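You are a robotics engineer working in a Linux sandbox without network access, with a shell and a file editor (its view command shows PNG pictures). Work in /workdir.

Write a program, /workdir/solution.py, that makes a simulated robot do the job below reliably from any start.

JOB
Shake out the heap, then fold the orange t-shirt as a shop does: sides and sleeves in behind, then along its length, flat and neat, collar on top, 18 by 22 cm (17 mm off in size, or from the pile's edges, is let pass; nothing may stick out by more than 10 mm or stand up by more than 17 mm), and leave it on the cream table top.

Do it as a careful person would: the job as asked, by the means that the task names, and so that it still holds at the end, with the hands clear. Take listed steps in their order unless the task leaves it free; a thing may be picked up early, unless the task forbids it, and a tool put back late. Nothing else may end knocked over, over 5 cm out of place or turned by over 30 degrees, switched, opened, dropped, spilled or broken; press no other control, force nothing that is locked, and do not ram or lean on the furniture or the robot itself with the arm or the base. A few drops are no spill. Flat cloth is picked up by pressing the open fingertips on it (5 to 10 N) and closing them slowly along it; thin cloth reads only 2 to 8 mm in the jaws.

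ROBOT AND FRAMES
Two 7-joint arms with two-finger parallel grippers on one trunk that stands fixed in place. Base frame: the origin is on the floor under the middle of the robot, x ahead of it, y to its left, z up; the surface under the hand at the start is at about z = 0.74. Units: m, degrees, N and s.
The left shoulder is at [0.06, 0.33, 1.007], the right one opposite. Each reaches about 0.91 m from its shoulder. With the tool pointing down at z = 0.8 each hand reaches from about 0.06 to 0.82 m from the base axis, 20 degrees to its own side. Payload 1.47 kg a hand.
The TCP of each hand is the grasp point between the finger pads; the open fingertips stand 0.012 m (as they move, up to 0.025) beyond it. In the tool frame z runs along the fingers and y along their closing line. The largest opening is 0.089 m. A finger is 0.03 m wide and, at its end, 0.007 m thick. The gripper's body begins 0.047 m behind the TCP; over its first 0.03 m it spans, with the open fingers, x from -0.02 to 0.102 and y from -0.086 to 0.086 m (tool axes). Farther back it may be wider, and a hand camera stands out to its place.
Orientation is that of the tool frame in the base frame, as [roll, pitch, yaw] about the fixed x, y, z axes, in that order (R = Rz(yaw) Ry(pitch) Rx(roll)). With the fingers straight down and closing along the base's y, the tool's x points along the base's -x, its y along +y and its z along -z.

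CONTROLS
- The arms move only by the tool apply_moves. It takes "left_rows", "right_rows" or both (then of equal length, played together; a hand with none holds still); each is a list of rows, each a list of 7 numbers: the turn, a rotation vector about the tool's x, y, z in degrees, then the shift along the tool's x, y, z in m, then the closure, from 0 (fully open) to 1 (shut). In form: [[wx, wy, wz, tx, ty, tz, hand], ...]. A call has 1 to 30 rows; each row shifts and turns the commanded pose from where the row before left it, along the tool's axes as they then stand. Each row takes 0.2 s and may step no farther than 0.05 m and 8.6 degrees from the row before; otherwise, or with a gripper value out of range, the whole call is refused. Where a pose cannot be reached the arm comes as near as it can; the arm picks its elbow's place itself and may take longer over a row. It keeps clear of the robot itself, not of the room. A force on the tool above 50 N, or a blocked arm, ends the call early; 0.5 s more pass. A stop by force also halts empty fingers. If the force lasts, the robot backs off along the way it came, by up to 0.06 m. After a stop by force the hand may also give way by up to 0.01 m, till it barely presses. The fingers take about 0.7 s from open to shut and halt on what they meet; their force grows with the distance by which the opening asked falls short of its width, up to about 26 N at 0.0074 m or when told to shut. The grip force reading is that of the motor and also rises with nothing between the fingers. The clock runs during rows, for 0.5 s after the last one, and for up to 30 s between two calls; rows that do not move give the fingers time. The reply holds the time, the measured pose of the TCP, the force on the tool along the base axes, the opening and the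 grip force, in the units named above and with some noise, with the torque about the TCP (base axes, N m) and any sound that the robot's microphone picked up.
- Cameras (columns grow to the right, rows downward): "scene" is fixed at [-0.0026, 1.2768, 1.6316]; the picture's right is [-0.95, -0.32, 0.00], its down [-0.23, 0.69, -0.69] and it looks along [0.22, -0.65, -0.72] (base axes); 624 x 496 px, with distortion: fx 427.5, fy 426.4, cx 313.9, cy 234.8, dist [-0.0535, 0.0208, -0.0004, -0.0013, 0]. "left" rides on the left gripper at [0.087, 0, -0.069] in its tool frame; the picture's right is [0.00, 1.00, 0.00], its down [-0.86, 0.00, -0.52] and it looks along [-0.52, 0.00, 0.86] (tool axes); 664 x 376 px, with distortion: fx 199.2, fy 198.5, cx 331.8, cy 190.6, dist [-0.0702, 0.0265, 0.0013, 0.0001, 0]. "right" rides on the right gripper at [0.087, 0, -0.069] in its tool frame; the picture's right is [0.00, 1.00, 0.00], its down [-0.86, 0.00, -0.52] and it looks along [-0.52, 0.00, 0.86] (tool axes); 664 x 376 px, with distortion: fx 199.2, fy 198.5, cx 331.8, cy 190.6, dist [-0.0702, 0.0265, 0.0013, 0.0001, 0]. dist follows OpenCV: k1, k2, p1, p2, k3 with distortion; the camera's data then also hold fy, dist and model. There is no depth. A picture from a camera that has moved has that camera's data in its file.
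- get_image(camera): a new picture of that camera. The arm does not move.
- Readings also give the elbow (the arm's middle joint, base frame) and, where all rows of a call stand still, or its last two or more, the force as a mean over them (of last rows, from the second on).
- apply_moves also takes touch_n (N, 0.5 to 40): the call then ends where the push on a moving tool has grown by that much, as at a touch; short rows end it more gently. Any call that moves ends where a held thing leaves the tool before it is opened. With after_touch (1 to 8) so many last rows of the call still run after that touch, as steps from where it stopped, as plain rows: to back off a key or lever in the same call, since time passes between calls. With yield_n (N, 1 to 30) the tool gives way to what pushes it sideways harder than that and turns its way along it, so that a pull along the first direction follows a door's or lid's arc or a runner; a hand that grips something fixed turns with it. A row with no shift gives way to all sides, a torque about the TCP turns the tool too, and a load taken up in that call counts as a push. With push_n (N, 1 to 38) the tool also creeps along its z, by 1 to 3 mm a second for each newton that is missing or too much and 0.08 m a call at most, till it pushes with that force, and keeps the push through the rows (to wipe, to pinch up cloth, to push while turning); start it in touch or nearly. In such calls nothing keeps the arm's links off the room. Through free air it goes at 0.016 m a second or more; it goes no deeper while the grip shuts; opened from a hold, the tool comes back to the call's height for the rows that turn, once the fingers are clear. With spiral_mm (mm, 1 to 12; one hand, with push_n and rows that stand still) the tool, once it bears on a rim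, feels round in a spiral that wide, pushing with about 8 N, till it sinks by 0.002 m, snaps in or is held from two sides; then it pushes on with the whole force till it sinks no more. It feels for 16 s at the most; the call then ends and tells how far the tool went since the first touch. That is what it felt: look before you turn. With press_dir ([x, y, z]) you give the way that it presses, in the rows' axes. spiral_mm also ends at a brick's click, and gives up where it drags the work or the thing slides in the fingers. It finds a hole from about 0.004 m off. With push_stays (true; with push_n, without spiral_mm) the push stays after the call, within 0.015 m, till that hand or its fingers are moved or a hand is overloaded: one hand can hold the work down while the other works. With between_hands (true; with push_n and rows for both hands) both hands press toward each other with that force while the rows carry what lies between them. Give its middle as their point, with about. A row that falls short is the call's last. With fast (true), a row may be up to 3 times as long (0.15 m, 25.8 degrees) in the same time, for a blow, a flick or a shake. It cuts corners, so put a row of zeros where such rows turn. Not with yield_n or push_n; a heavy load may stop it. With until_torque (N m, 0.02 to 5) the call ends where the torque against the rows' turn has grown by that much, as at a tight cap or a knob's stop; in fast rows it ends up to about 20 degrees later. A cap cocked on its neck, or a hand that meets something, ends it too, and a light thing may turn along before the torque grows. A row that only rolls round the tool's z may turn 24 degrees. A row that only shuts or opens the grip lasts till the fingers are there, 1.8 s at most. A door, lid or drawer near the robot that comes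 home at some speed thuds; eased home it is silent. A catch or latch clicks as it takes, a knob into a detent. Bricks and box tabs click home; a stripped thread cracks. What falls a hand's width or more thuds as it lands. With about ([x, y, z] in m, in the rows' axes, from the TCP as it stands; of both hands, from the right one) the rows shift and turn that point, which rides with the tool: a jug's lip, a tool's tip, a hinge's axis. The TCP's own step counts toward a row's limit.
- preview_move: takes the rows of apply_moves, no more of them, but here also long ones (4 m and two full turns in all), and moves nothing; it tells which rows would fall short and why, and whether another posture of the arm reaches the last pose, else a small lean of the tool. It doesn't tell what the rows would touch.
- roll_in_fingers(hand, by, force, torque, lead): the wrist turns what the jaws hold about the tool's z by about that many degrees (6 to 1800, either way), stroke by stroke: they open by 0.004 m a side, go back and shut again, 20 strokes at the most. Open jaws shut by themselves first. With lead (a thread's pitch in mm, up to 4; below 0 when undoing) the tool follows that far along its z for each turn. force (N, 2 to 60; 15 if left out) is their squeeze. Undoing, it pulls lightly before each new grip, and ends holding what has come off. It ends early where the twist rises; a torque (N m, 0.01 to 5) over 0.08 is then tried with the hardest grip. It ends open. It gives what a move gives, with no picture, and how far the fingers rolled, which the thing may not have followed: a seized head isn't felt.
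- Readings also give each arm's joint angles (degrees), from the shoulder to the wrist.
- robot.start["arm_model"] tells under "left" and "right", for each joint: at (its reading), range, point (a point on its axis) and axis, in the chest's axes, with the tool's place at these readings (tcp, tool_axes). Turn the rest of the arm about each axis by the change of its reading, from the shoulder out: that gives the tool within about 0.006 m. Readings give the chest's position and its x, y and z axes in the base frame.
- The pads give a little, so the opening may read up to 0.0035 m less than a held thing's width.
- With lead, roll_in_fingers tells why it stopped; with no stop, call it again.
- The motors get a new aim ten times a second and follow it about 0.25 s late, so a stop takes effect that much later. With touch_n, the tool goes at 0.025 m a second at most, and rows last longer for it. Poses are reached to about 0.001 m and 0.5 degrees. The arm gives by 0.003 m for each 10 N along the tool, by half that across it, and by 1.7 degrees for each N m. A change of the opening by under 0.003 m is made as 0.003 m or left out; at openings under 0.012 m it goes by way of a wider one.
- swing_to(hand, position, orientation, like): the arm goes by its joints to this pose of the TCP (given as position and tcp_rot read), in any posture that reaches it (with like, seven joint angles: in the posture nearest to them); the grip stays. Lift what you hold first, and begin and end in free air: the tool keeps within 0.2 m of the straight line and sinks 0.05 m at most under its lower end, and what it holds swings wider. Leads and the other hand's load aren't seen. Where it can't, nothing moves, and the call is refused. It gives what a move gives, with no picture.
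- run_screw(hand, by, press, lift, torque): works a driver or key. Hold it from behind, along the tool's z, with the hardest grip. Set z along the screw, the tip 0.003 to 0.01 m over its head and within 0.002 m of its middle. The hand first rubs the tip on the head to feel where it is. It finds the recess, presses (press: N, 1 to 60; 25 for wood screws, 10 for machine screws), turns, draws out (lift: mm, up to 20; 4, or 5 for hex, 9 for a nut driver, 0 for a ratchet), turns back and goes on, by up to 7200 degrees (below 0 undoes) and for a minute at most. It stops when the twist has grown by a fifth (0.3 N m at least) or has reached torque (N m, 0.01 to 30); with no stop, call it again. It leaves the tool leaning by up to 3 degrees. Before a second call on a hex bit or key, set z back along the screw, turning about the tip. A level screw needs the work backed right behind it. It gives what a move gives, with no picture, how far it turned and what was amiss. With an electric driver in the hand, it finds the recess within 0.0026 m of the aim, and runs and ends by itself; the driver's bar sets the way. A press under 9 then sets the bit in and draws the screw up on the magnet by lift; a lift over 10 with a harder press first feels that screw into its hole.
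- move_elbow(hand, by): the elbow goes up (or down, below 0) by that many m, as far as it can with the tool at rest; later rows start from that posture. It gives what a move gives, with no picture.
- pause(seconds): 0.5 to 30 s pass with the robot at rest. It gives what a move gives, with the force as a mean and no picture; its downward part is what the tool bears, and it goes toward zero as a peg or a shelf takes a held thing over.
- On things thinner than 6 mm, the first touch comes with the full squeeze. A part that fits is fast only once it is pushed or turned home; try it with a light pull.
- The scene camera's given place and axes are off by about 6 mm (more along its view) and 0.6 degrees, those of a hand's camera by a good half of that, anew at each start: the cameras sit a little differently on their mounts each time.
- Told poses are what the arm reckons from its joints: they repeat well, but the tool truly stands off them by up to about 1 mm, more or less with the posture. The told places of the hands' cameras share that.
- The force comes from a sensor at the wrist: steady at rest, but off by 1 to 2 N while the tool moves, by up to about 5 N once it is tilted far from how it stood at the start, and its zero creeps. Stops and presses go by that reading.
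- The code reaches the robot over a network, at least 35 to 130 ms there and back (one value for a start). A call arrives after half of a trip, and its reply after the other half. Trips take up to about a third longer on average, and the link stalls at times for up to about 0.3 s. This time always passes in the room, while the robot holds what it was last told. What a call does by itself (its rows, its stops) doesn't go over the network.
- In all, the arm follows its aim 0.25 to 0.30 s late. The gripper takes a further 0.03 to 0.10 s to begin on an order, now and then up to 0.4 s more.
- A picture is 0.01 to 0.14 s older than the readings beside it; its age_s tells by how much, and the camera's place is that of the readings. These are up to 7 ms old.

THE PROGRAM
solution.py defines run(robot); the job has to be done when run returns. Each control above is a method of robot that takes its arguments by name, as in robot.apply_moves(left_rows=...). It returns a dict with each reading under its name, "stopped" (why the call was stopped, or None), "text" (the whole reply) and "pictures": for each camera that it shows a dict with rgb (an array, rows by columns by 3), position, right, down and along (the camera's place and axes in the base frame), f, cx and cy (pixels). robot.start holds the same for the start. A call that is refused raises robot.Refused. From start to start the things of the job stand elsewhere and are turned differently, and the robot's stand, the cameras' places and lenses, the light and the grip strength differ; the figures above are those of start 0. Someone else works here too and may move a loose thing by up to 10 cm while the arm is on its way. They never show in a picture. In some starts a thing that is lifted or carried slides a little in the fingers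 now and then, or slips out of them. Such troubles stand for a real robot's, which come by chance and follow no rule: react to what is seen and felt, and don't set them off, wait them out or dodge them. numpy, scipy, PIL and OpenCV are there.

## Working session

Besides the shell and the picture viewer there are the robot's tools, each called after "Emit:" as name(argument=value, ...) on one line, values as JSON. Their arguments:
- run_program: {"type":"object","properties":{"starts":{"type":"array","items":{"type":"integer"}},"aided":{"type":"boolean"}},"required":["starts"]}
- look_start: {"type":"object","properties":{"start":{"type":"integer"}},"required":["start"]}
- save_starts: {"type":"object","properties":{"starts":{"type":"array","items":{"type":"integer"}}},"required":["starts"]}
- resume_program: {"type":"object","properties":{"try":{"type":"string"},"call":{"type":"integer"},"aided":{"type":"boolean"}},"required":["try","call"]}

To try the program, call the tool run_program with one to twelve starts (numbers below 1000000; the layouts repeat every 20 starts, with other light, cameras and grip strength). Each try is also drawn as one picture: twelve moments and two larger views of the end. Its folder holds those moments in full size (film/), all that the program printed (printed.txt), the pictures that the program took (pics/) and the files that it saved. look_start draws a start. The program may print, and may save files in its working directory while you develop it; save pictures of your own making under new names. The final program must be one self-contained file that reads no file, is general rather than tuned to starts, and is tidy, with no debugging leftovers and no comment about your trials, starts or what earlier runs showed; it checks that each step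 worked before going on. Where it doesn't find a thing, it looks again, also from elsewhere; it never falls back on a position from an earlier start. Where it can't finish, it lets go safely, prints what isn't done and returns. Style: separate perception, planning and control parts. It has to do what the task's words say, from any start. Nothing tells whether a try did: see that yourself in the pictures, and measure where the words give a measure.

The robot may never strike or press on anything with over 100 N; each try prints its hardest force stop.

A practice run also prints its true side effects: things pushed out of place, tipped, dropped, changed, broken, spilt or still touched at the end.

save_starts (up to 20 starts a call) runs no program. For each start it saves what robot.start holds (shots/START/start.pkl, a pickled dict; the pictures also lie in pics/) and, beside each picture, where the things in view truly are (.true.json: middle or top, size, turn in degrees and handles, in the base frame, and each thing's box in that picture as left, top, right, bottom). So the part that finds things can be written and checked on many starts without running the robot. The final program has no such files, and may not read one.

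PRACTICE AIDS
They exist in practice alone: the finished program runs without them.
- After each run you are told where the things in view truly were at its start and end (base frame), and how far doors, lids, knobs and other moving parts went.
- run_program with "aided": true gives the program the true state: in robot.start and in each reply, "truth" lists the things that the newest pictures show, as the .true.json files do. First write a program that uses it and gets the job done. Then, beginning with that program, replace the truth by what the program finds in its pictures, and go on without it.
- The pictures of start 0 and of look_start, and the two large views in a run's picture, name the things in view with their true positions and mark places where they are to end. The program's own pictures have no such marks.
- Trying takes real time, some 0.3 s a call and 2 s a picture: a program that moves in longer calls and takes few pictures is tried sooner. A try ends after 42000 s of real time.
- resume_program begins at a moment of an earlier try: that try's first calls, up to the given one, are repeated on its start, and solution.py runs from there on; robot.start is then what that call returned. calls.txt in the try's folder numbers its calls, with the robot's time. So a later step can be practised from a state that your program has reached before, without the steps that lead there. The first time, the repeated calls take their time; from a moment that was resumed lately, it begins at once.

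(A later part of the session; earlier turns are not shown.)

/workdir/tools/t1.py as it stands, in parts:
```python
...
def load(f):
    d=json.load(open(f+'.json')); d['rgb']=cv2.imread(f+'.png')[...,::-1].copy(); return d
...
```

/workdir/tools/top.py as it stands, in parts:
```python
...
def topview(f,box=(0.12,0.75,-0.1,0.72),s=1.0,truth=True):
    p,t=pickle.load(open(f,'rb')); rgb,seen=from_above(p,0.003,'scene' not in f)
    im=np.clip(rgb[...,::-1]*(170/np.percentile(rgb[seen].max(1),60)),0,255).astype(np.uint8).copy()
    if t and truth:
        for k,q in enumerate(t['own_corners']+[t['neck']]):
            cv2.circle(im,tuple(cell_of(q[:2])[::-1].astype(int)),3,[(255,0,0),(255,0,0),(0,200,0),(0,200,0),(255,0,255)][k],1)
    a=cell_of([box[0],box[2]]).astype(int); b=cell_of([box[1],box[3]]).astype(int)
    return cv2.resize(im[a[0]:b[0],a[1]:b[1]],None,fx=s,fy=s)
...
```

```bash
cd /workdir; cat dev/act.py dev/spy.py dev/exp5.py dev/exp6.py
```

```text
GAPE = 0.05
PARK = dict(left=dict(xy=(0.35, 0.72), z=0.3, lean=(0, 0), width=OPEN),
            right=dict(xy=(0.3, -0.25), z=0.3, lean=(0, 0), width=OPEN))


@dataclass(frozen=True)
class Grip:
    """A place on the cloth's edge, the way from it into the cloth, and how much of that is taken."""
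    edge: np.ndarray
    inward: np.ndarray
    bite: float = 0.03
    lead: float = 0.025

    @property
    def point(self):
        return self.edge + self.bite * self.inward


def look(arms, hand, centre, facing, height=0.45):
    facing = wrist_facing(hand, centre, facing)
    arms.motion(True).to(**{hand: dict(xy=np.asarray(centre) - 0.05 * unit(facing), z=height - 0.11, facing=facing,
                                       lean=10 * unit(facing), width=OPEN)}).run()
    return arms.picture(hand)


def survey(arms, centre, height=0.52):
    if length(arms.aim["right"].xy - PARK["right"]["xy"]) > 0.02:
        arms.motion(True).to(right=PARK["right"]).run()
    return [look(arms, "left", centre + 0.03 * unit(facing), facing, height) for facing in (-90, 90)]


def hover(arms, grips, facing):
    motion = arms.motion(True)
    goals = {}
    for hand, grip in grips.items():
        side = heading(grip.inward) + 90
        side = facing + (side - facing + 90) % 180 - 90
        goals[hand] = dict(xy=grip.point - grip.lead * grip.inward, z=0.12, facing=side, lean=(0, 0), width=GAPE)
    for hand, goal in goals.items():
        motion.to(**{hand: goal})
    return motion.run()


def pinch(arms, grips, facing, force=7):
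    hover(arms, grips, facing)
    arms.motion().all(grips, z=0.003).run()
    arms.motion().all(grips, rows=2).to(rows=4, **{hand: dict(xy=grip.point, width=0) for hand, grip in grips.items()}
                                        ).all(grips, turn=0.7).all(grips, turn=-0.7).run(push_n=force)
    return all(arms.width(hand) > 0.0015 for hand in grips)


def release(motion, hands, away, sweep=0.025):
    motion.all(hands, by=(*(0.018 * away), 0), width=0.04, rows=2).all(hands, turn=0.7).all(hands, turn=-0.7)
    motion.all(hands, by=(*(sweep * away), 0.004), rows=2)
    return motion.all(hands, by=(0, 0, 0.09))


def shake(arms, hands, way):
    motion = arms.motion(True)
    for _ in range(2):
        motion.all(hands, by=(*(0.12 * way), 0)).all(hands).all(hands, by=(*(-0.12 * way), 0)).all(hands)
    motion.run()


def lay(arms, frame, held, trail, shaking=True, drag=0.02, back=0.12, away=None):
    """Hangs the shirt from the `held` points so that `trail` points down, and lays it into `frame`."""
    ends = {h: frame.place(held[h]) for h in HANDS}
    depth = {h: ((PATTERN - held[h]) @ trail).max() for h in HANDS}
    way = trail @ frame.axes
    turn = (heading(ends["left"] - ends["right"]) - heading(arms.aim["left"].xy - arms.aim["right"].xy) + 180) % 360 - 180

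    def stage(laid, ahead=0.0, above=0.0, **change):
        return {h: dict(xy=ends[h] + (max(depth[h] - laid, 0) + ahead) * way, z=max(depth[h] - laid, 0) + above, **change)
                for h in HANDS}

    arms.motion().all(HANDS, by=(0, 0, 0.10)).to(**stage(0, -back, 0.03, turn=turn)).run()
    arms.picture("scene")
    if shaking:
        shake(arms, HANDS, way)
    arms.motion().to(**stage(0, drag, 0.015)).run()
    arms.picture("scene")
    motion = arms.motion()
    for laid in sorted(depth.values()):
        motion.to(**stage(laid, drag, 0.015, lean=(0, 0)))
    motion.to(rows=2, **stage(1, 0, 0.008))
    release(motion, HANDS, -way if away is None else away).run()


def fold(arms, grips, targets, heights, facing, lift=0.8, steps=10):
    if not pinch(arms, grips, facing):
        return False
    motion = arms.motion()
    for t in np.linspace(0, np.pi, steps + 1)[1:]:
        share = (1 - np.cos(t)) / 2
        motion.to(**{h: dict(xy=g.point + share * (targets[h] - g.point),
                             z=heights[h] * min(1, 2 * t / np.pi) + lift * np.sin(t) * length(targets[h] - g.point) / 2)
                     for h, g in grips.items()})
    motion.run()
    arms.picture("scene")
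    release(arms.motion(), grips, next(iter(grips.values())).inward).run()
    return True


def side_grips(frame, side, bite=0.03):
    inward = -side * frame.axes[1]
    return dict(left=Grip(frame.place(np.multiply(SLEEVE, [1, side]) - [0.005, 0]), inward, bite),
                right=Grip(frame.place(np.multiply(HEM, [1, side]) + [0.014, 0]), inward, bite))


def fold_side(arms, frame, side, second, crease=0.088, **options):
    grips = side_grips(frame, side)
    targets = {h: frame.place(frame.local(g.point) * [1, -1] + [0, 2 * side * crease]) for h, g in grips.items()}
    return fold(arms, grips, targets, dict(right=0.010, left=0.016 if second else 0.011), frame.angle, **options)


import os, sys, time, pickle, json
class Spy:
    """Development only: logs calls, truth and pictures."""
    def __init__(s, robot, limit=1e9):
        s.robot, s.start, s.Refused, s.t0, s.limit = robot, robot.start, robot.Refused, time.time(), limit
        s.log = open('log.txt', 'w', buffering=1); s.clock = robot.start['clock']; s.n = 0; s.truth = None
        s.keep(robot.start)
    def keep(s, r):
        for t in r.get('truth') or []:
            if 'shirt' in t['name']: s.truth = t
    def say(s, *a): print(*a, file=s.log)
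    def __getattr__(s, name):
        def call(**kw):
            if time.time()-s.t0 > s.limit: raise TimeoutError
            t = time.time(); r = getattr(s.robot, name)(**kw); s.n += 1; s.keep(r)
            if name == 'get_image':
                pickle.dump((r['pictures'][kw['camera']], s.truth if r.get('truth') else None), open(f"p{s.n:03d}_{kw['camera']}.pkl", 'wb'))
                s.say(f"{s.n} pic {kw['camera']}", *([s.truth['own_corners'], s.truth['neck'], s.truth['top_z'], s.truth['lies_open']] if r.get('truth') and s.truth else []))
            elif 'clock' in r:
                hs = [h for h in HANDS if h+'_rows' in kw or kw.get('hand') == h]
                s.say(f"{s.n} {name[:5]} {len(kw.get(hs[0]+'_rows', [])) if hs else ''}r {time.time()-t:.0f}/{r['clock']-s.clock:.1f} t{r['clock']}",
                      *[f"{h[0]}{np.round(r[h+'_position'],3).tolist()} F{r[h+'_force']} w{r[h+'_width']*1000:.1f}" for h in hs], (r['stopped'] or '')[:70],
                      *[l[:160] for l in r['text'].split('\n') if not l.startswith(('left', 'right', 'clock', 'chest', 'truth', 'pictures', 'stopped'))])
                s.clock = r['clock']; s.last = r
            return r
        return call
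def start_number():
    return int(os.getcwd().split('start')[-1].split('_')[0])


def seen(a, spy, centre=(0.46, 0.27), height=0.52):
    pics = survey(a, np.array(centre), height); a.picture('scene')
    mask = cloth_mask(pics); frame, score = fit_pattern(mask)
    spy.say('fit', frame, round(score, 2))
    return mask, frame, score

def body(spy, P):
    a = Arms(spy)
    mask, frame, score = seen(a, spy)
    fold_side(a, frame, 1, False)
    mask, f2, score = seen(a, spy)
    fold_side(a, f2 if length(f2.origin-frame.origin) < 0.03 else frame, -1, True)
    mask, f2, score = seen(a, spy)
    loc = frame.local(GRID[mask]); mid = np.median(loc[:, 1]); spy.say('strip', loc.min(0), loc.max(0), mid)
    col = loc[abs(loc[:, 1]-mid) < 0.01, 0]
    g = Grip(frame.place([col.max(), mid]), -frame.axes[0], 0.03)
    fold(a, dict(left=g), dict(left=frame.place([col.min()+0.04, mid])), dict(left=0.018), frame.angle-90, lift=0.55, steps=14)
    seen(a, spy, frame.place([0.11, 0]), 0.35)

def run(robot):
    no = int(os.getcwd().split('/')[-1][:3])
    spy = Spy(robot, 75*60); P = {}; spy.say(P, time.time())
    try: body(spy, P)
    except TimeoutError: spy.say('timeout')


def run(robot):
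    spy = Spy(robot, 20*60); a = Arms(spy)
    def both(frame, u, half, lf, z, lean=0, w=0.05, splay=0):
        return dict(left=dict(xy=frame.place([u, half]), z=z, facing=lf, lean=lean*frame.axes[0]-splay*frame.axes[1], width=w),
                    right=dict(xy=frame.place([u, -half]), z=z, facing=frame.angle-90, lean=lean*frame.axes[0], width=w))
    def go(label, **kw):
        ok = a.motion().to(**kw).run()
        spy.say('>>', label, ok, [np.round(a.measured(h, 0).xy-kw[h]['xy'], 3) for h in kw], [np.round(spy.last[h+'_joint angles']).tolist() for h in kw])
    f = Frame(np.array([0.29, -0.09]), 65.0)
    a.motion(True).to(right=PARK['right']).run()
    a.motion(True).to(left=both(f, 0.4, 0.11, -25, 0.15)['left']).run()
    for half in (0.11, 0.085, 0.075, 0.068, 0.06):
        go(f'toward {half}', **both(f, 0.39, half, -25, 0.02))
    go('back', **both(f, 0.39, 0.075, -25, 0.03, w=0))
    go('mid', **both(f, 0.2, 0.075, -25, 0.12, 20, 0))
    go('end', **both(f, 0.05, 0.075, -25, 0.03, 40, 0))
    go('end0', **both(f, 0.02, 0.075, -25, 0.03, 0, 0.04))
    a.motion().all(HANDS, by=(0, 0, 0.15)).run()
    a.motion(True).to(right=PARK['right']).run()
    f = Frame(np.array([0.38, -0.10]), 95.0)
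    a.motion(True).to(left=both(f, 0.38, 0.09, -175, 0.15)['left']).run()
    for half in (0.09, 0.07, 0.06):
        go(f'apart {half}', **both(f, 0.385, half, -175, 0.02))
    go('mid', **both(f, 0.2, 0.068, -175, 0.12, 20, 0))
    go('end', **both(f, 0.05, 0.068, -175, 0.03, 40, 0))
    go('end0', **both(f, 0.02, 0.068, -175, 0.03, 0, 0.04))
    a.motion().all(HANDS, by=(0, 0, 0.1)).run()
```

```bash
cd /workdir; cat dev/exp4.py; cat tools/top.py tools/dry.py tools/kin.py tools/build.sh
```

```text
def look(a, hand, centre, facing, height=0.45):
    f = wrist_facing(hand, centre, facing)
    a.motion(True).to(**{hand: dict(xy=np.asarray(centre)-0.07*unit(f)+0.03*unit(f), z=TABLE_Z+height-0.08, facing=f, lean=10*unit(f), width=OPEN)}).run()
    return a.picture(hand)

def hover(a, spots, w):
    m = a.motion(True)
    m.to(**{h: dict(xy=p, z=TABLE_Z+0.16, facing=wrist_facing(h, p, f), lean=(0, 0), width=w) for h, (p, f) in spots.items()})
    return m.run()

def pinch(a, spots, w):
    hover(a, spots, w)
    a.motion().all(spots, z=TABLE_Z+fingertip(w)+0.005).run()
    m = a.motion().all(spots, rows=2)
    for k in range(4): m.all(spots, turn=0.7*(-1)**k, width=w*(3-k)/4)
    m.all(spots, turn=0.7).all(spots, turn=-0.7).run(push_n=7)
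    return all(a.width(h) > 0.0015 for h in spots)

def grip_at(h, tip, inward, mode):
    if mode == 'tan': return tip+0.018*inward, heading(-inward)
    f = min((heading(inward)+90, heading(inward)-90), key=lambda f: abs(wrist_facing(h, tip, f)-bearing(h, tip)-(-80 if h == 'right' else 80)))
    return tip+0.012*inward, f

def shake(a, hands, kind, way=(1, 0)):
    if kind == 'none': return
    v = np.array([0, 0, -0.1]) if kind == 'vert' else np.array([*way, 0])*0.12
    m = a.motion(True)
    for k in range(2): m.all(hands, by=v).all(hands).all(hands, by=-v).all(hands)
    m.run()

def release(m, hands, away):
    m.all(hands, by=(0, 0, 0.002), width=0.045, rows=1).all(hands, turn=0.7).all(hands, turn=-0.7)
    m.to(**{h: dict(by=(*(0.03*away[h]), 0.05)) for h in hands}).all(hands, by=(0, 0, 0.07))

PARK = dict(left=dict(xy=(0.35, 0.72), z=1.05, lean=(0, 0), width=OPEN), right=dict(xy=(0.3, -0.25), z=1.05, lean=(0, 0), width=OPEN))

def strip(a, spy, P, tip, inward):
    ok = pinch(a, dict(left=grip_at('left', tip, inward, P['mode'])), P['w'])
    m = a.motion().to(left=dict(z=1.0)).to(left=dict(xy=(0.42, 0.2), z=1.3, facing=a.aim['left'].facing*0.6+36)).run()
    a.picture('scene'); shake(a, ['left'], P['shake']); a.picture('scene')
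    a.motion().to(left=dict(xy=(0.40, 0.08), z=1.3)).to(left=dict(xy=(0.40, 0.60), z=0.80, lean=(0, 0), facing=90)).to(left=dict(xy=(0.40, 0.64), z=0.785), rows=2).run()
    a.picture('scene')
    mask = cloth_mask([look(a, 'right', (0.40, 0.22), -10, 0.40)])
    far = max(tips(mask), key=lambda t: length(t[0]-a.aim['left'].xy))
    spy.say('far tip', far, length(far[0]-a.aim['left'].xy))
    return far

def spread(a, spy, P, span):
    hands = HANDS
    a.motion().all(hands, by=(0, 0, 0.12)).to(left=dict(xy=(0.42, 0.05+span), z=1.2, facing=P['lf']), right=dict(xy=(0.42, 0.05), z=1.2, facing=P['rf'])).run()
    a.motion().to(left=dict(by=(0, 0.2, 0))).run(touch_n=2.0)
    spy.say('span', length(a.aim['left'].xy-a.aim['right'].xy))
    a.motion().to(left=dict(by=(0, -0.012, 0))).run()
    a.picture('scene'); shake(a, hands, P['shake2']); a.picture('scene')
    m = a.motion().all(hands, by=(0.22, 0, -0.02), lean=(20, 0)).all(hands, by=(-0.39, 0, -0.385), lean=(0, 0)).all(hands, by=(-0.025, 0, -0.02))
    release(m, hands, dict(left=np.array([0, 1]), right=np.array([0, -1])))
    m.run()
    a.motion(True).to(right=PARK['right']).run()
    pics = [look(a, 'left', (0.42, 0.3), 0, 0.5)]; a.picture('scene')
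    return cloth_mask(pics)

def body(spy, P):
    a = Arms(spy)
    c = GRID[cloth_mask([spy.start['pictures']['left']])].mean(0)
    a.motion(True).to(right=dict(PARK['right'], facing=-10)).run()
    pics = [look(a, 'left', c+d, 90, 0.36) for d in (np.array([-0.1, 0]), np.array([0.06, 0]))]
    mask = cloth_mask(pics)
    tip, inward, cover = min(tips(mask), key=lambda t: t[2]); spy.say('tips', tips(mask))
    tip, inward, _ = strip(a, spy, P, tip, inward)
    if P['twice']:
        m = a.motion(); release(m, ['left'], dict(left=np.array([0, 1]))); m.run()
        a.motion(True).to(right=PARK['right']).run()
        tip, inward, _ = strip(a, spy, P, tip, inward)
    pinch(a, dict(right=grip_at('right', tip, inward, P['mode'])), P['w'])
    P['lf'], P['rf'] = a.aim['left'].facing, a.aim['right'].facing
    mask = spread(a, spy, P, length(a.aim['left'].xy-a.aim['right'].xy)-0.01)
    oc = np.array(spy.truth['own_corners'])[:, :2]; c = GRID[mask].mean(0)
    pair = oc[:2] if oc[2:, 0].max() < 0.32 else oc[2:]
    pair = sorted(pair, key=lambda p: length(p-SHOULDER['right'][:2]))
    spy.say('pair', pair)
    if length(pair[0]-pair[1]) < 0.2 or length(pair[0]-SHOULDER['right'][:2]) > 0.76: return
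    spots = {h: grip_at(h, p, direction(direction(c-p)+direction(q-p)), 'tan') for h, p, q in (('right', *pair), ('left', *pair[::-1]))}
    hover(a, dict(left=spots['left']), P['w'])
    pinch(a, spots, P['w'])
    P['lf'], P['rf'] = 90, -90
    spread(a, spy, P, length(a.aim['left'].xy-a.aim['right'].xy)-0.01)

def params(no):
    k = STARTS.index(no)
    return dict(mode=('tan', 'rad')[k % 2], w=0.05, shake=('vert', 'horiz', 'none')[k % 3], shake2=('horiz', 'vert')[k//2 % 2], twice=k >= 6)
STARTS = [0, 2, 3, 5, 8, 1, 9, 4, 6, 10, 7, 12]
def run(robot):
    spy = Spy(robot, 75*60); P = params(start_number()); spy.say(P)
    try: body(spy, P)
    except TimeoutError: spy.say('timeout')
import sys,glob,pickle; sys.path[:0]=['/workdir','/workdir/tools']
import numpy as np, cv2
exec(open('/workdir/dev/base.py').read()); exec(open('/workdir/dev/see.py').read())
exec(open('/workdir/dev/fit.py').read())
from mont import mont
def topview(f,box=(0.12,0.75,-0.1,0.72),s=1.0,truth=True):
    p,t=pickle.load(open(f,'rb')); rgb,seen=from_above(p,0.003,'scene' not in f)
    im=np.clip(rgb[...,::-1]*(170/np.percentile(rgb[seen].max(1),60)),0,255).astype(np.uint8).copy()
    if t and truth:
        for k,q in enumerate(t['own_corners']+[t['neck']]):
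            cv2.circle(im,tuple(cell_of(q[:2])[::-1].astype(int)),3,[(255,0,0),(255,0,0),(0,200,0),(0,200,0),(255,0,255)][k],1)
    a=cell_of([box[0],box[2]]).astype(int); b=cell_of([box[1],box[3]]).astype(int)
    return cv2.resize(im[a[0]:b[0],a[1]:b[1]],None,fx=s,fy=s)
def runs(n): return sorted(glob.glob(f'/workdir/runs/{n:03d}_start*'),key=lambda d:int(d.split('start')[-1]))
def pics(d,cam=''): return sorted(glob.glob(d+f'/p[0-9]*_{cam}*.pkl'))
"""Dry run of solution.py with canned pictures: python3 tools/dry.py pkl [pkl...] (each survey takes the next)."""
import sys, os, pickle, numpy as np
sys.path[:0]=['/workdir','/workdir/tools']
from fake import Fake
D='/workdir/tmp/%03d_start2'%int(os.environ.get('NO',1))
files=[os.path.abspath(f) for f in sys.argv[2:]]
os.makedirs(D,exist_ok=True); os.chdir(D)
import solution
class F(Fake):
    k=0
    def get_image(s,camera):
        d=dict(s.cur); p=pickle.load(open(files[min(s.k,len(files)-1)],'rb'))[0]; d['pictures']={camera:p}
        if camera!='scene': s.k+=1
        return d
solution.run(F(2,ik=sys.argv[1]=='ik')); print(open('log.txt').read())
import numpy as np, pickle
from scipy.spatial.transform import Rotation as Rot
from scipy.optimize import least_squares
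S=pickle.load(open('/workdir/shots/0/start.pkl','rb'))
def fk(h,q):
    m=S['arm_model'][h]; R=np.eye(3); t=np.zeros(3); pts=[]
    for a,p,ax,qq in zip(m['at'],m['point'],m['axis'],q):
        p=np.array(p); ax=np.array(ax)/np.linalg.norm(ax)
        pts.append(R@p+t+[0,0,1.007])
        r=Rot.from_rotvec(ax*np.radians(qq-a)).as_matrix()
        t=R@(p-r@p)+t; R=R@r
    return R@np.array(m['tcp'])+t+[0,0,1.007], R@np.array(m['tool_axes']).T, pts
def ik(h,p,R,q0=None):
    m=S['arm_model'][h]; rg=np.array(m['range']); q0=np.array(m['at'] if q0 is None else q0,float)
    def f(q):
        a,b,_=fk(h,q); return np.r_[(a-p)*100,Rot.from_matrix(b.T@R).as_rotvec()*30,(q-q0)*1e-4]
    r=least_squares(f,np.clip(q0,rg[:,0]+1e-3,rg[:,1]-1e-3),bounds=(rg[:,0],rg[:,1]),max_nfev=60)
    return r.x,np.linalg.norm(r.fun[:3])/100,np.degrees(np.linalg.norm(r.fun[3:6])/30)
if __name__=='__main__':
    for h in ('left','right'):
        P,R,pts=fk(h,S['arm_model'][h]['at']); print(h,P,[round(np.linalg.norm(pts[i]-pts[j]),4) for i,j in ((0,3),(3,4))], R.T@(P-pts[4]))
    sh=np.array([0.06,-0.33])
    for z in (0.76,0.9,1.05,1.2,1.3):
        for tilt in (-20,0,15,30,45,60,90):
            ok=[]
            q=None
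            for r in list(np.arange(0.5,0.1,-0.02))+[None]+list(np.arange(0.5,0.95,0.01)):
                if r is None: q=None; continue
                R=(Rot.from_euler('z',40,degrees=True)*Rot.from_euler('y',-tilt,degrees=True)*Rot.from_euler('z',-90,degrees=True)*Rot.from_euler('xyz',[180,0,180],degrees=True)).as_matrix()
                q,e,a=ik('right',np.r_[sh+r*np.array([np.cos(.698),np.sin(.698)]),z],R,q)
                if e<1e-3 and a<0.5: ok.append(r)
            print(z,tilt,(round(min(ok),2),round(max(ok),2)) if ok else None)
#!/bin/bash
cd /workdir; cat "$@" > solution.py; echo "BUILT = $(date +%s)" >> solution.py; python3 -m py_compile solution.py && echo built
```

```bash
cd /workdir; ls runs/016_start2 runs/016_start2/film; cut -c1-220 runs/016_start2/log.txt | tail -40; ls runs | tail -30
```

```text
runs/016_start2:
calls.txt
film
film.png
log.txt
p002_left.pkl
p004_left.pkl
p005_scene.pkl
p010_scene.pkl
p014_left.pkl
p016_left.pkl
p017_scene.pkl
p022_scene.pkl
p026_left.pkl
p028_left.pkl
p029_scene.pkl
p034_scene.pkl
p037_left.pkl
p039_left.pkl
p040_scene.pkl
pics
printed.txt
solution.py

runs/016_start2/film:
00_81s.png
01_92s.png
02_100s.png
03_108s.png
04_121s.png
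05_125s.png
06_134s.png
07_142s.png
08_153s.png
09_165s.png
10_165s.png
11_171s.png
fit Frame(origin=array([0.3666455 , 0.08731381]), angle=70.5587840939882) 0.8
6 apply 8r 8/3.9 t116.9 l[0.241, 0.467, 0.885] F[-0.3, -0.3, -0.6] w49.5 r[0.228, 0.15, 0.884] F[-0.1, -0.4, 0.2] w50.2 
7 apply 3r 17/2.0 t118.9 l[0.24, 0.465, 0.768] F[-0.1, -0.2, -0.1] w49.5 r[0.227, 0.151, 0.768] F[-0.2, -0.1, 0.2] w50.2 
8 apply 8r 39/2.3 t121.2 l[0.265, 0.459, 0.768] F[-0.2, -0.4, 5.6] w2.6 r[0.252, 0.145, 0.767] F[-1.5, -0.4, 8.4] w2.6 
9 apply 10r 59/3.5 t124.7 l[0.511, 0.369, 0.773] F[0.0, -0.8, 0.4] w2.6 r[0.326, 0.114, 0.77] F[-0.4, 0.5, 3.5] w2.6 
10 pic scene [[0.507, 0.034, 0.742], [0.322, 0.103, 0.764], [0.512, 0.369, 0.751], [0.697, 0.318, 0.744]] [0.504, 0.482, 0.742] 0.765 0.75
11 apply 8r 33/3.1 t127.8 l[0.553, 0.354, 0.866] F[-0.2, 0.4, -0.2] w39.6 r[0.366, 0.1, 0.862] F[0.0, -0.1, 0.5] w40.3 
12 apply 4r 3/1.4 t129.2 r[0.3, -0.25, 1.064] F[-0.3, -0.4, 1.4] w88.8 
13 apply 8r 5/2.2 t131.4 l[0.46, 0.295, 1.174] F[-0.5, 0.0, -0.6] w88.4 
14 pic left [[0.517, 0.037, 0.742], [0.354, 0.092, 0.747], [0.529, 0.369, 0.746], [0.697, 0.318, 0.744]] [0.504, 0.482, 0.742] 0.765 0.75
15 apply 9r 5/2.5 t133.9 l[0.46, 0.246, 1.174] F[-0.1, -0.1, 0.1] w88.4 
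16 pic left [[0.517, 0.037, 0.742], [0.354, 0.092, 0.747], [0.529, 0.369, 0.746], [0.697, 0.318, 0.744]] [0.504, 0.482, 0.742] 0.765 0.75
17 pic scene [[0.517, 0.037, 0.742], [0.354, 0.092, 0.747], [0.529, 0.369, 0.746], [0.697, 0.318, 0.744]] [0.504, 0.482, 0.742] 0.765 0.75
fit Frame(origin=array([0.37119354, 0.08325542]), angle=72.37677410854222) 0.5
18 apply 8r 8/3.8 t137.7 l[0.7, 0.308, 0.885] F[0.1, -0.3, -0.3] w50.5 r[0.52, 0.051, 0.887] F[-0.2, -0.2, 0.2] w50.5 
19 apply 3r 15/2.1 t139.8 l[0.7, 0.31, 0.768] F[0.0, -0.2, -0.6] w50.5 r[0.521, 0.052, 0.767] F[-0.1, -0.2, 0.2] w50.5 
20 apply 8r 36/2.2 t142.0 l[0.679, 0.317, 0.767] F[1.0, -0.1, 6.5] w2.3 r[0.497, 0.059, 0.767] F[1.0, -1.1, 7.8] w4.0 
21 apply 10r 57/3.4 t145.4 l[0.422, 0.397, 0.775] F[0.4, -0.1, 0.0] w2.3 r[0.422, 0.082, 0.771] F[-0.6, -0.2, 1.9] w2.6 
22 pic scene [[0.417, 0.067, 0.746], [0.352, 0.092, 0.747], [0.519, 0.371, 0.757], [0.424, 0.403, 0.75]] [0.506, 0.481, 0.742] 0.771 0.51
23 apply 8r 33/3.1 t148.5 l[0.381, 0.411, 0.869] F[0.1, -0.3, -0.3] w40.3 r[0.381, 0.095, 0.863] F[0.0, -0.2, -0.1] w39.6 
24 apply 4r 5/2.3 t150.8 r[0.299, -0.25, 1.064] F[0.0, -0.3, -0.2] w88.4 
25 apply 8r 6/2.3 t153.1 l[0.461, 0.295, 1.174] F[-0.7, -0.2, -0.2] w88.4 
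26 pic left [[0.389, 0.078, 0.755], [0.342, 0.1, 0.747], [0.522, 0.369, 0.755], [0.416, 0.407, 0.756]] [0.507, 0.48, 0.742] 0.768 0.51
27 apply 9r 6/2.5 t155.6 l[0.46, 0.246, 1.174] F[0.4, 0.0, -0.1] w88.4 
28 pic left [[0.389, 0.078, 0.755], [0.342, 0.1, 0.747], [0.522, 0.369, 0.755], [0.416, 0.407, 0.756]] [0.507, 0.48, 0.742] 0.768 0.51
29 pic scene [[0.389, 0.078, 0.755], [0.342, 0.1, 0.747], [0.522, 0.369, 0.755], [0.416, 0.407, 0.756]] [0.507, 0.48, 0.742] 0.768 0.51
fit Frame(origin=array([0.43301639, 0.50553627]), angle=-107.7181935836977) 0.26
strip [-0.01043856 -0.08547014] [0.42644306 0.09635944] 0.00450092442018414
30 apply 6r 6/2.6 t158.2 l[0.499, 0.475, 0.884] F[-0.3, 0.0, -0.6] w50.5 
31 apply 3r 6/1.2 t159.4 l[0.5, 0.477, 0.767] F[-0.3, -0.1, -0.6] w50.2 
32 apply 8r 36/2.3 t161.7 l[0.493, 0.453, 0.766] F[-0.2, 0.8, 7.2] w3.6 
33 apply 14r 57/3.4 t165.1 l[0.371, 0.122, 0.779] F[0.0, 0.3, -0.3] w2.3 
34 pic scene [[0.389, 0.069, 0.755], [0.333, 0.095, 0.747], [0.449, 0.198, 0.76], [0.388, 0.274, 0.759]] [0.377, 0.121, 0.754] 0.806 0.27
35 apply 8r 33/2.2 t167.3 l[0.357, 0.082, 0.873] F[-0.3, -0.2, 0.1] w39.9 
36 apply 4r 3/1.5 t168.8 l[0.404, 0.215, 1.004] F[-0.8, 0.1, -0.6] w88.8 
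37 pic left [[0.389, 0.069, 0.755], [0.333, 0.095, 0.747], [0.452, 0.199, 0.761], [0.39, 0.278, 0.755]] [0.373, 0.11, 0.759] 0.804 0.28
38 apply 9r 6/2.5 t171.3 l[0.404, 0.166, 1.004] F[-0.2, 0.2, -0.5] w88.8 
39 pic left [[0.389, 0.069, 0.755], [0.333, 0.095, 0.747], [0.452, 0.199, 0.761], [0.39, 0.278, 0.755]] [0.373, 0.11, 0.759] 0.804 0.28
40 pic scene [[0.389, 0.069, 0.755], [0.333, 0.095, 0.747], [0.452, 0.199, 0.761], [0.39, 0.278, 0.755]] [0.373, 0.11, 0.759] 0.804 0.28
fit Frame(origin=array([0.41288202, 0.05560332]), angle=68.30076269642997) 0.21
004_start4
004_start5
004_start6
004_start7
004_start8
004_start9
005_start6
006_start0
006_start1
006_start10
006_start12
006_start2
006_start3
006_start4
006_start5
006_start6
006_start7
006_start8
006_start9
007_start2
008_start8
009_start2
010_start2
011_start2
012_start2
013_start2
014_start2
015_start2
016_start2
017_start14
```

View /workdir/runs/016_start2/film.png

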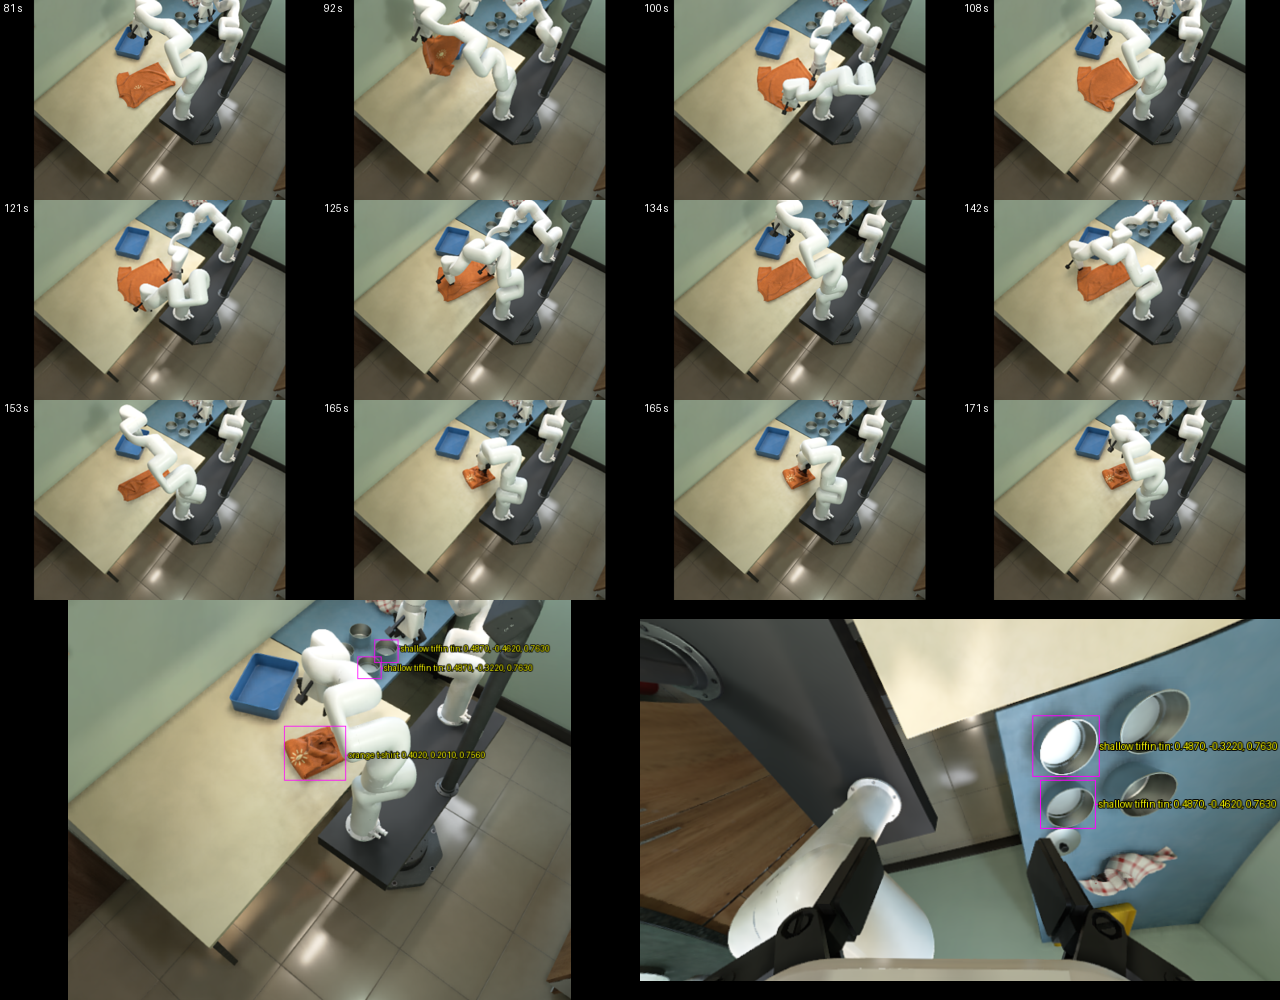

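```bash
cd /workdir; cat tools/mont.py; python3 - <<'E'
exec(open('tools/top.py').read())
d='runs/016_start2/'
ims=[topview(d+f,(0.2,0.72,-0.05,0.56),2.0) for f in ('p026_left.pkl','p028_left.pkl')]
ims+= [topview(d+f,(0.2,0.72,-0.05,0.56),2.0) for f in ('p037_left.pkl','p039_left.pkl')]
cv2.imwrite('tmp/a.png',np.vstack([np.hstack(ims[:2]),np.hstack(ims[2:])]))
E
```

```text
import sys, cv2, numpy as np
def mont(files, out, cols=4, w=None, labels=None):
    ims=[cv2.imread(f) if isinstance(f,str) else f for f in files]
    if w: ims=[cv2.resize(i,(w,int(i.shape[0]*w/i.shape[1])),interpolation=cv2.INTER_AREA) for i in ims]
    H=max(i.shape[0] for i in ims); W=max(i.shape[1] for i in ims)
    rows=(len(ims)+cols-1)//cols
    o=np.zeros((rows*H,cols*W,3),np.uint8)
    for k,i in enumerate(ims):
        i=i.copy()
        if labels: cv2.putText(i,str(labels[k]),(4,16),0,0.5,(0,255,255),1)
        o[k//cols*H:k//cols*H+i.shape[0],k%cols*W:k%cols*W+i.shape[1]]=i
    cv2.imwrite(out,o)
if __name__=="__main__":
    mont(sys.argv[4:],sys.argv[1],int(sys.argv[2]),int(sys.argv[3]) or None,[f.split('/')[-1] for f in sys.argv[4:]])
```

View /workdir/tmp/a.png

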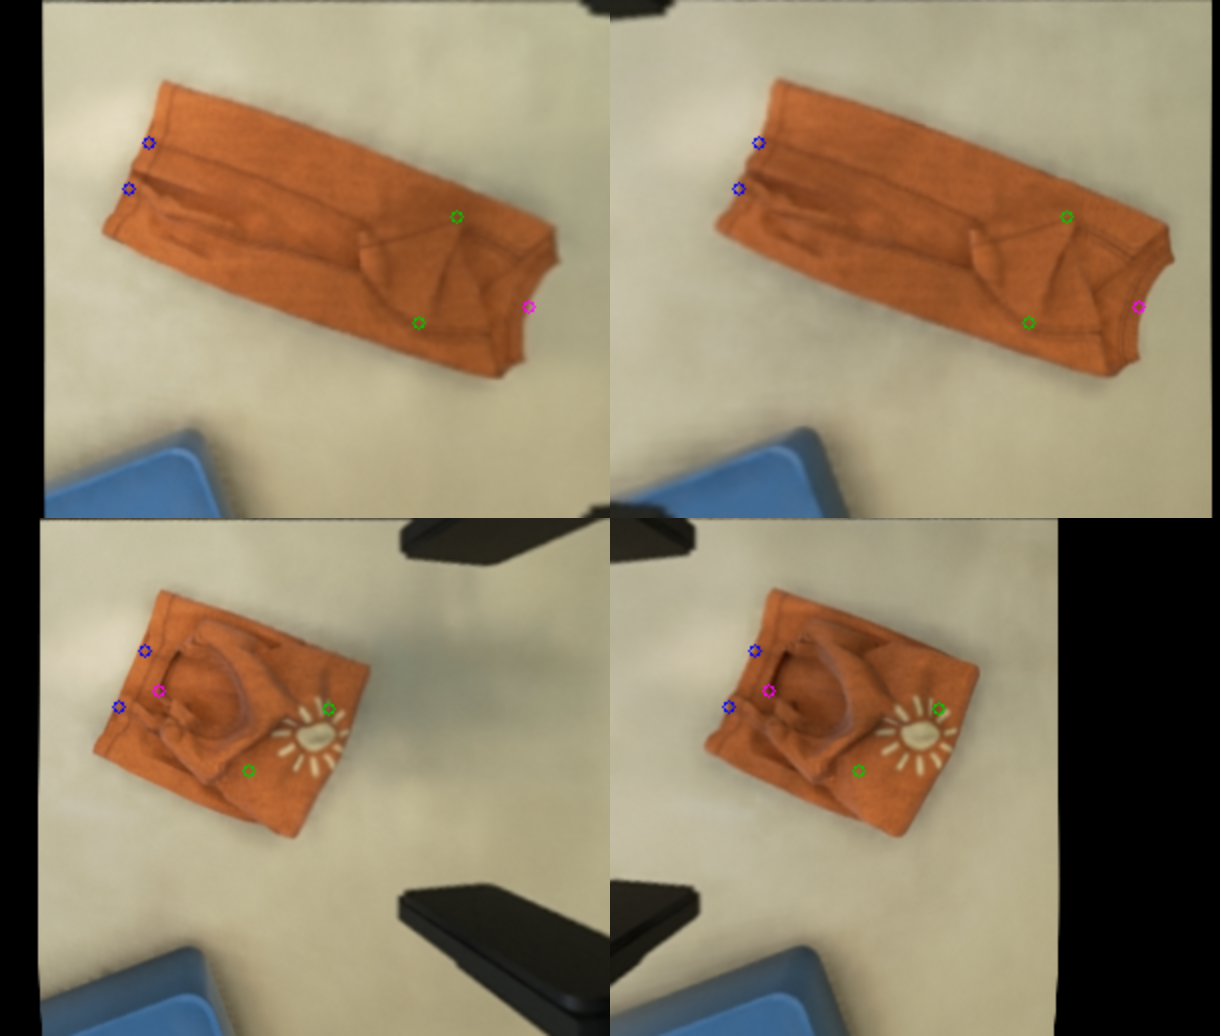

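```bash
cd /workdir; python3 - <<'E'
import pickle,json
for f in ('p029_scene','p040_scene'):
    p,t=pickle.load(open(f'runs/016_start2/{f}.pkl','rb')); print(t)
print(open('runs/016_start2/printed.txt').read()[-1500:])
import glob
print(open(glob.glob('shots/0/pics/*scene.true.json')[0]).read()[:2500])
E
cat tools/fake.py; tail -5 runs/016_start2/calls.txt | cut -c1-200; cat runs/017_start14/log.txt | cut -c1-260 | grep '>>'
```

```text
{'name': 'orange t-shirt', 'centre': [0.437, 0.295, 0.748], 'corners': [[0.279, 0.115, 0.742], [0.432, 0.053, 0.743], [0.572, 0.455, 0.746], [0.43, 0.503, 0.748]], 'top_z': 0.768, 'own_corners': [[0.389, 0.078, 0.755], [0.342, 0.1, 0.747], [0.522, 0.369, 0.755], [0.416, 0.407, 0.756]], 'lies_open': 0.51, 'neck': [0.507, 0.48, 0.742]}
{'name': 'orange t-shirt', 'centre': [0.402, 0.201, 0.756], 'corners': [[0.271, 0.112, 0.742], [0.432, 0.044, 0.742], [0.513, 0.235, 0.748], [0.354, 0.314, 0.751]], 'top_z': 0.804, 'own_corners': [[0.389, 0.069, 0.755], [0.333, 0.095, 0.747], [0.452, 0.199, 0.761], [0.39, 0.278, 0.755]], 'lies_open': 0.28, 'neck': [0.373, 0.11, 0.759]}

{"time_s": 0.0, "things": [{"name": "cream table top", "top": [0.597, 0.428, 0.74], "size": [1.19, 0.79], "yaw": 90.0}, {"name": "orange t-shirt", "centre": [0.59, 0.447, 0.772], "corners": [[0.489, 0.498, 0.744], [0.637, 0.33, 0.748], [0.688, 0.403, 0.742], [0.519, 0.547, 0.744]], "top_z": 0.851, "own_corners": [[0.511, 0.443, 0.741], [0.583, 0.451, 0.741], [0.639, 0.349, 0.741], [0.535, 0.524, 0.741]], "lies_open": 0.2, "neck": [0.674, 0.425, 0.745], "box": [187, 175, 245, 231]}, {"name": "shallow tiffin tin", "centre": [0.487, -0.272, 0.763], "size": [0.105, 0.105, 0.046], "yaw": 90.0, "tilt": 0, "foot_top_z": [0.74, 0.786], "box": [305, 82, 331, 105]}, {"name": "shallow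 tiffin tin", "centre": [0.632, -0.272, 0.763], "size": [0.105, 0.105, 0.046], "yaw": 90.0, "tilt": 0, "foot_top_z": [0.74, 0.786], "box": [272, 78, 298, 99]}]}
"""Dry run without physics: checks row limits and reach."""
import sys, pickle, json, numpy as np, os
sys.path.insert(0,'/workdir/tools'); import kin
from scipy.spatial.transform import Rotation as Rot
class Fake:
    class Refused(Exception): pass
    def __init__(s,no,truth=None,ik=True):
        s.start=pickle.load(open(f'/workdir/shots/{no}/start.pkl','rb')); s.ik=ik
        s.start['truth']=json.load(open(f'/workdir/shots/{no}/pics/000_scene.true.json'))['things']
        s.cur=dict(s.start); s.q={h:np.array(s.start[h+'_joint angles']) for h in ('left','right')}; s.truth=truth
    def apply_moves(s,fast=False,**kw):
        s.cur=dict(s.cur); k=3 if fast else 1
        for h in ('left','right'):
            rows=kw.get(h+'_rows')
            if not rows: continue
            assert 1<=len(rows)<=30; n=len(rows)
            p=np.array(s.cur[h+'_position']); r=Rot.from_euler('xyz',s.cur[h+'_tcp_rot'],degrees=True)
            for i,row in enumerate(rows):
                assert np.linalg.norm(row[:3])<=8.6*k and np.linalg.norm(row[3:6])<=0.05*k and 0<=row[6]<=1,row
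                p=p+r.apply(row[3:6]); r=r*Rot.from_rotvec(row[:3],degrees=True)
                if s.ik and (i%2==0 or i==n-1):
                    s.q[h],e,a=kin.ik(h,p,r.as_matrix(),s.q[h])
                    if e>0.002 or a>1: print('   !! reach',h,i,p.round(3),round(e,3),round(a,1),s.q[h].round())
            s.cur[h+'_position']=[round(float(v),4) for v in p]; s.cur[h+'_tcp_rot']=list(r.as_euler('xyz',degrees=True)); s.cur[h+'_width']=round(max(0.004,0.089*(1-row[6])),4)
            s.cur[h+'_joint angles']=list(s.q[h].round(1))
        s.cur['clock']=round(s.cur['clock']+0.2*n+0.6,1); s.cur['pictures']={}; s.cur['text']=''
        return s.cur
    def pause(s,seconds): return s.cur
    def get_image(s,camera):
        d=dict(s.cur); d['pictures']={c:s.start['pictures']['left'] for c in ('left','right','scene')}
        if s.truth: d['truth']=[s.truth]
        return d
99 168.8 s apply_moves
100 168.8 s get_image
101 171.3 s apply_moves
102 171.3 s get_image
103 171.4 s get_image
>> toward 0.11 True [array([ 0.001, -0.   ]), array([ 0.001, -0.   ])] [[5.0, -10.0, -2.0, 164.0, -0.0, 26.0, -21.0], [40.0, 61.0, 14.0, 57.0, -15.0, 54.0, 79.0]]
>> toward 0.085 True [array([-0.   , -0.001]), array([ 0.001, -0.001])] [[6.0, -6.0, -0.0, 159.0, -0.0, 27.0, -19.0], [43.0, 63.0, 14.0, 52.0, -15.0, 60.0, 81.0]]
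>> toward 0.075 True [array([-0.004,  0.002]), array([ 0.006, -0.004])] [[6.0, -5.0, -0.0, 160.0, 0.0, 24.0, -20.0], [42.0, 63.0, 15.0, 54.0, -14.0, 60.0, 81.0]]
>> toward 0.068 False [array([-0.008,  0.002]), array([ 0.012, -0.009])] [[6.0, -5.0, 0.0, 160.0, 1.0, 23.0, -20.0], [42.0, 63.0, 15.0, 53.0, -13.0, 60.0, 80.0]]
>> toward 0.06 False [array([-0.014,  0.005]), array([ 0.018, -0.012])] [[6.0, -5.0, -0.0, 161.0, 2.0, 21.0, -21.0], [42.0, 63.0, 15.0, 52.0, -12.0, 61.0, 80.0]]
>> back True [array([-0.005,  0.001]), array([ 0.008, -0.006])] [[6.0, -7.0, 0.0, 159.0, -0.0, 28.0, -19.0], [43.0, 62.0, 14.0, 54.0, -14.0, 60.0, 81.0]]
>> mid True [array([0.005, 0.004]), array([ 0.007, -0.004])] [[20.0, -19.0, 31.0, 149.0, -10.0, 54.0, 31.0], [14.0, 10.0, 29.0, 128.0, 13.0, 24.0, 56.0]]
>> end False [array([0.047, 0.105]), array([0.045, 0.084])] [[21.0, -8.0, 40.0, 143.0, -20.0, 59.0, 44.0], [-36.0, 14.0, 74.0, 144.0, 3.0, 8.0, 58.0]]
>> end0 True [array([0.001, 0.005]), array([ 0.006, -0.004])] [[23.0, 8.0, 40.0, 144.0, -9.0, 30.0, 49.0], [-36.0, 9.0, 69.0, 148.0, -12.0, 29.0, 69.0]]
>> apart 0.09 True [array([-0.001,  0.001]), array([ 0.001, -0.   ])] [[35.0, -37.0, -33.0, 180.0, -33.0, 37.0, -140.0], [55.0, 62.0, 8.0, 55.0, -8.0, 59.0, 57.0]]
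>> apart 0.07 True [array([ 0.001, -0.   ]), array([ 0.001, -0.   ])] [[38.0, -30.0, -35.0, 176.0, -32.0, 33.0, -141.0], [56.0, 61.0, 8.0, 55.0, -8.0, 61.0, 58.0]]
>> apart 0.06 True [array([-0.   ,  0.001]), array([-0., -0.])] [[39.0, -28.0, -36.0, 175.0, -31.0, 32.0, -142.0], [56.0, 60.0, 8.0, 57.0, -8.0, 61.0, 59.0]]
>> mid False [array([-0.004,  0.094]), array([-0.011,  0.075])] [[55.0, -22.0, -19.0, 160.0, -19.0, 48.0, -124.0], [40.0, 30.0, 15.0, 101.0, 1.0, 39.0, 46.0]]
>> end False [array([-0.014,  0.196]), array([-0.016,  0.148])] [[134.0, -73.0, -79.0, 144.0, -68.0, 98.0, -76.0], [22.0, 23.0, 24.0, 120.0, 17.0, 25.0, 24.0]]
>> end0 False [array([-0.007,  0.083]), array([-0.004,  0.036])] [[157.0, -73.0, -88.0, 129.0, -74.0, 86.0, -71.0], [23.0, 16.0, 13.0, 128.0, 1.0, 34.0, 30.0]]
```

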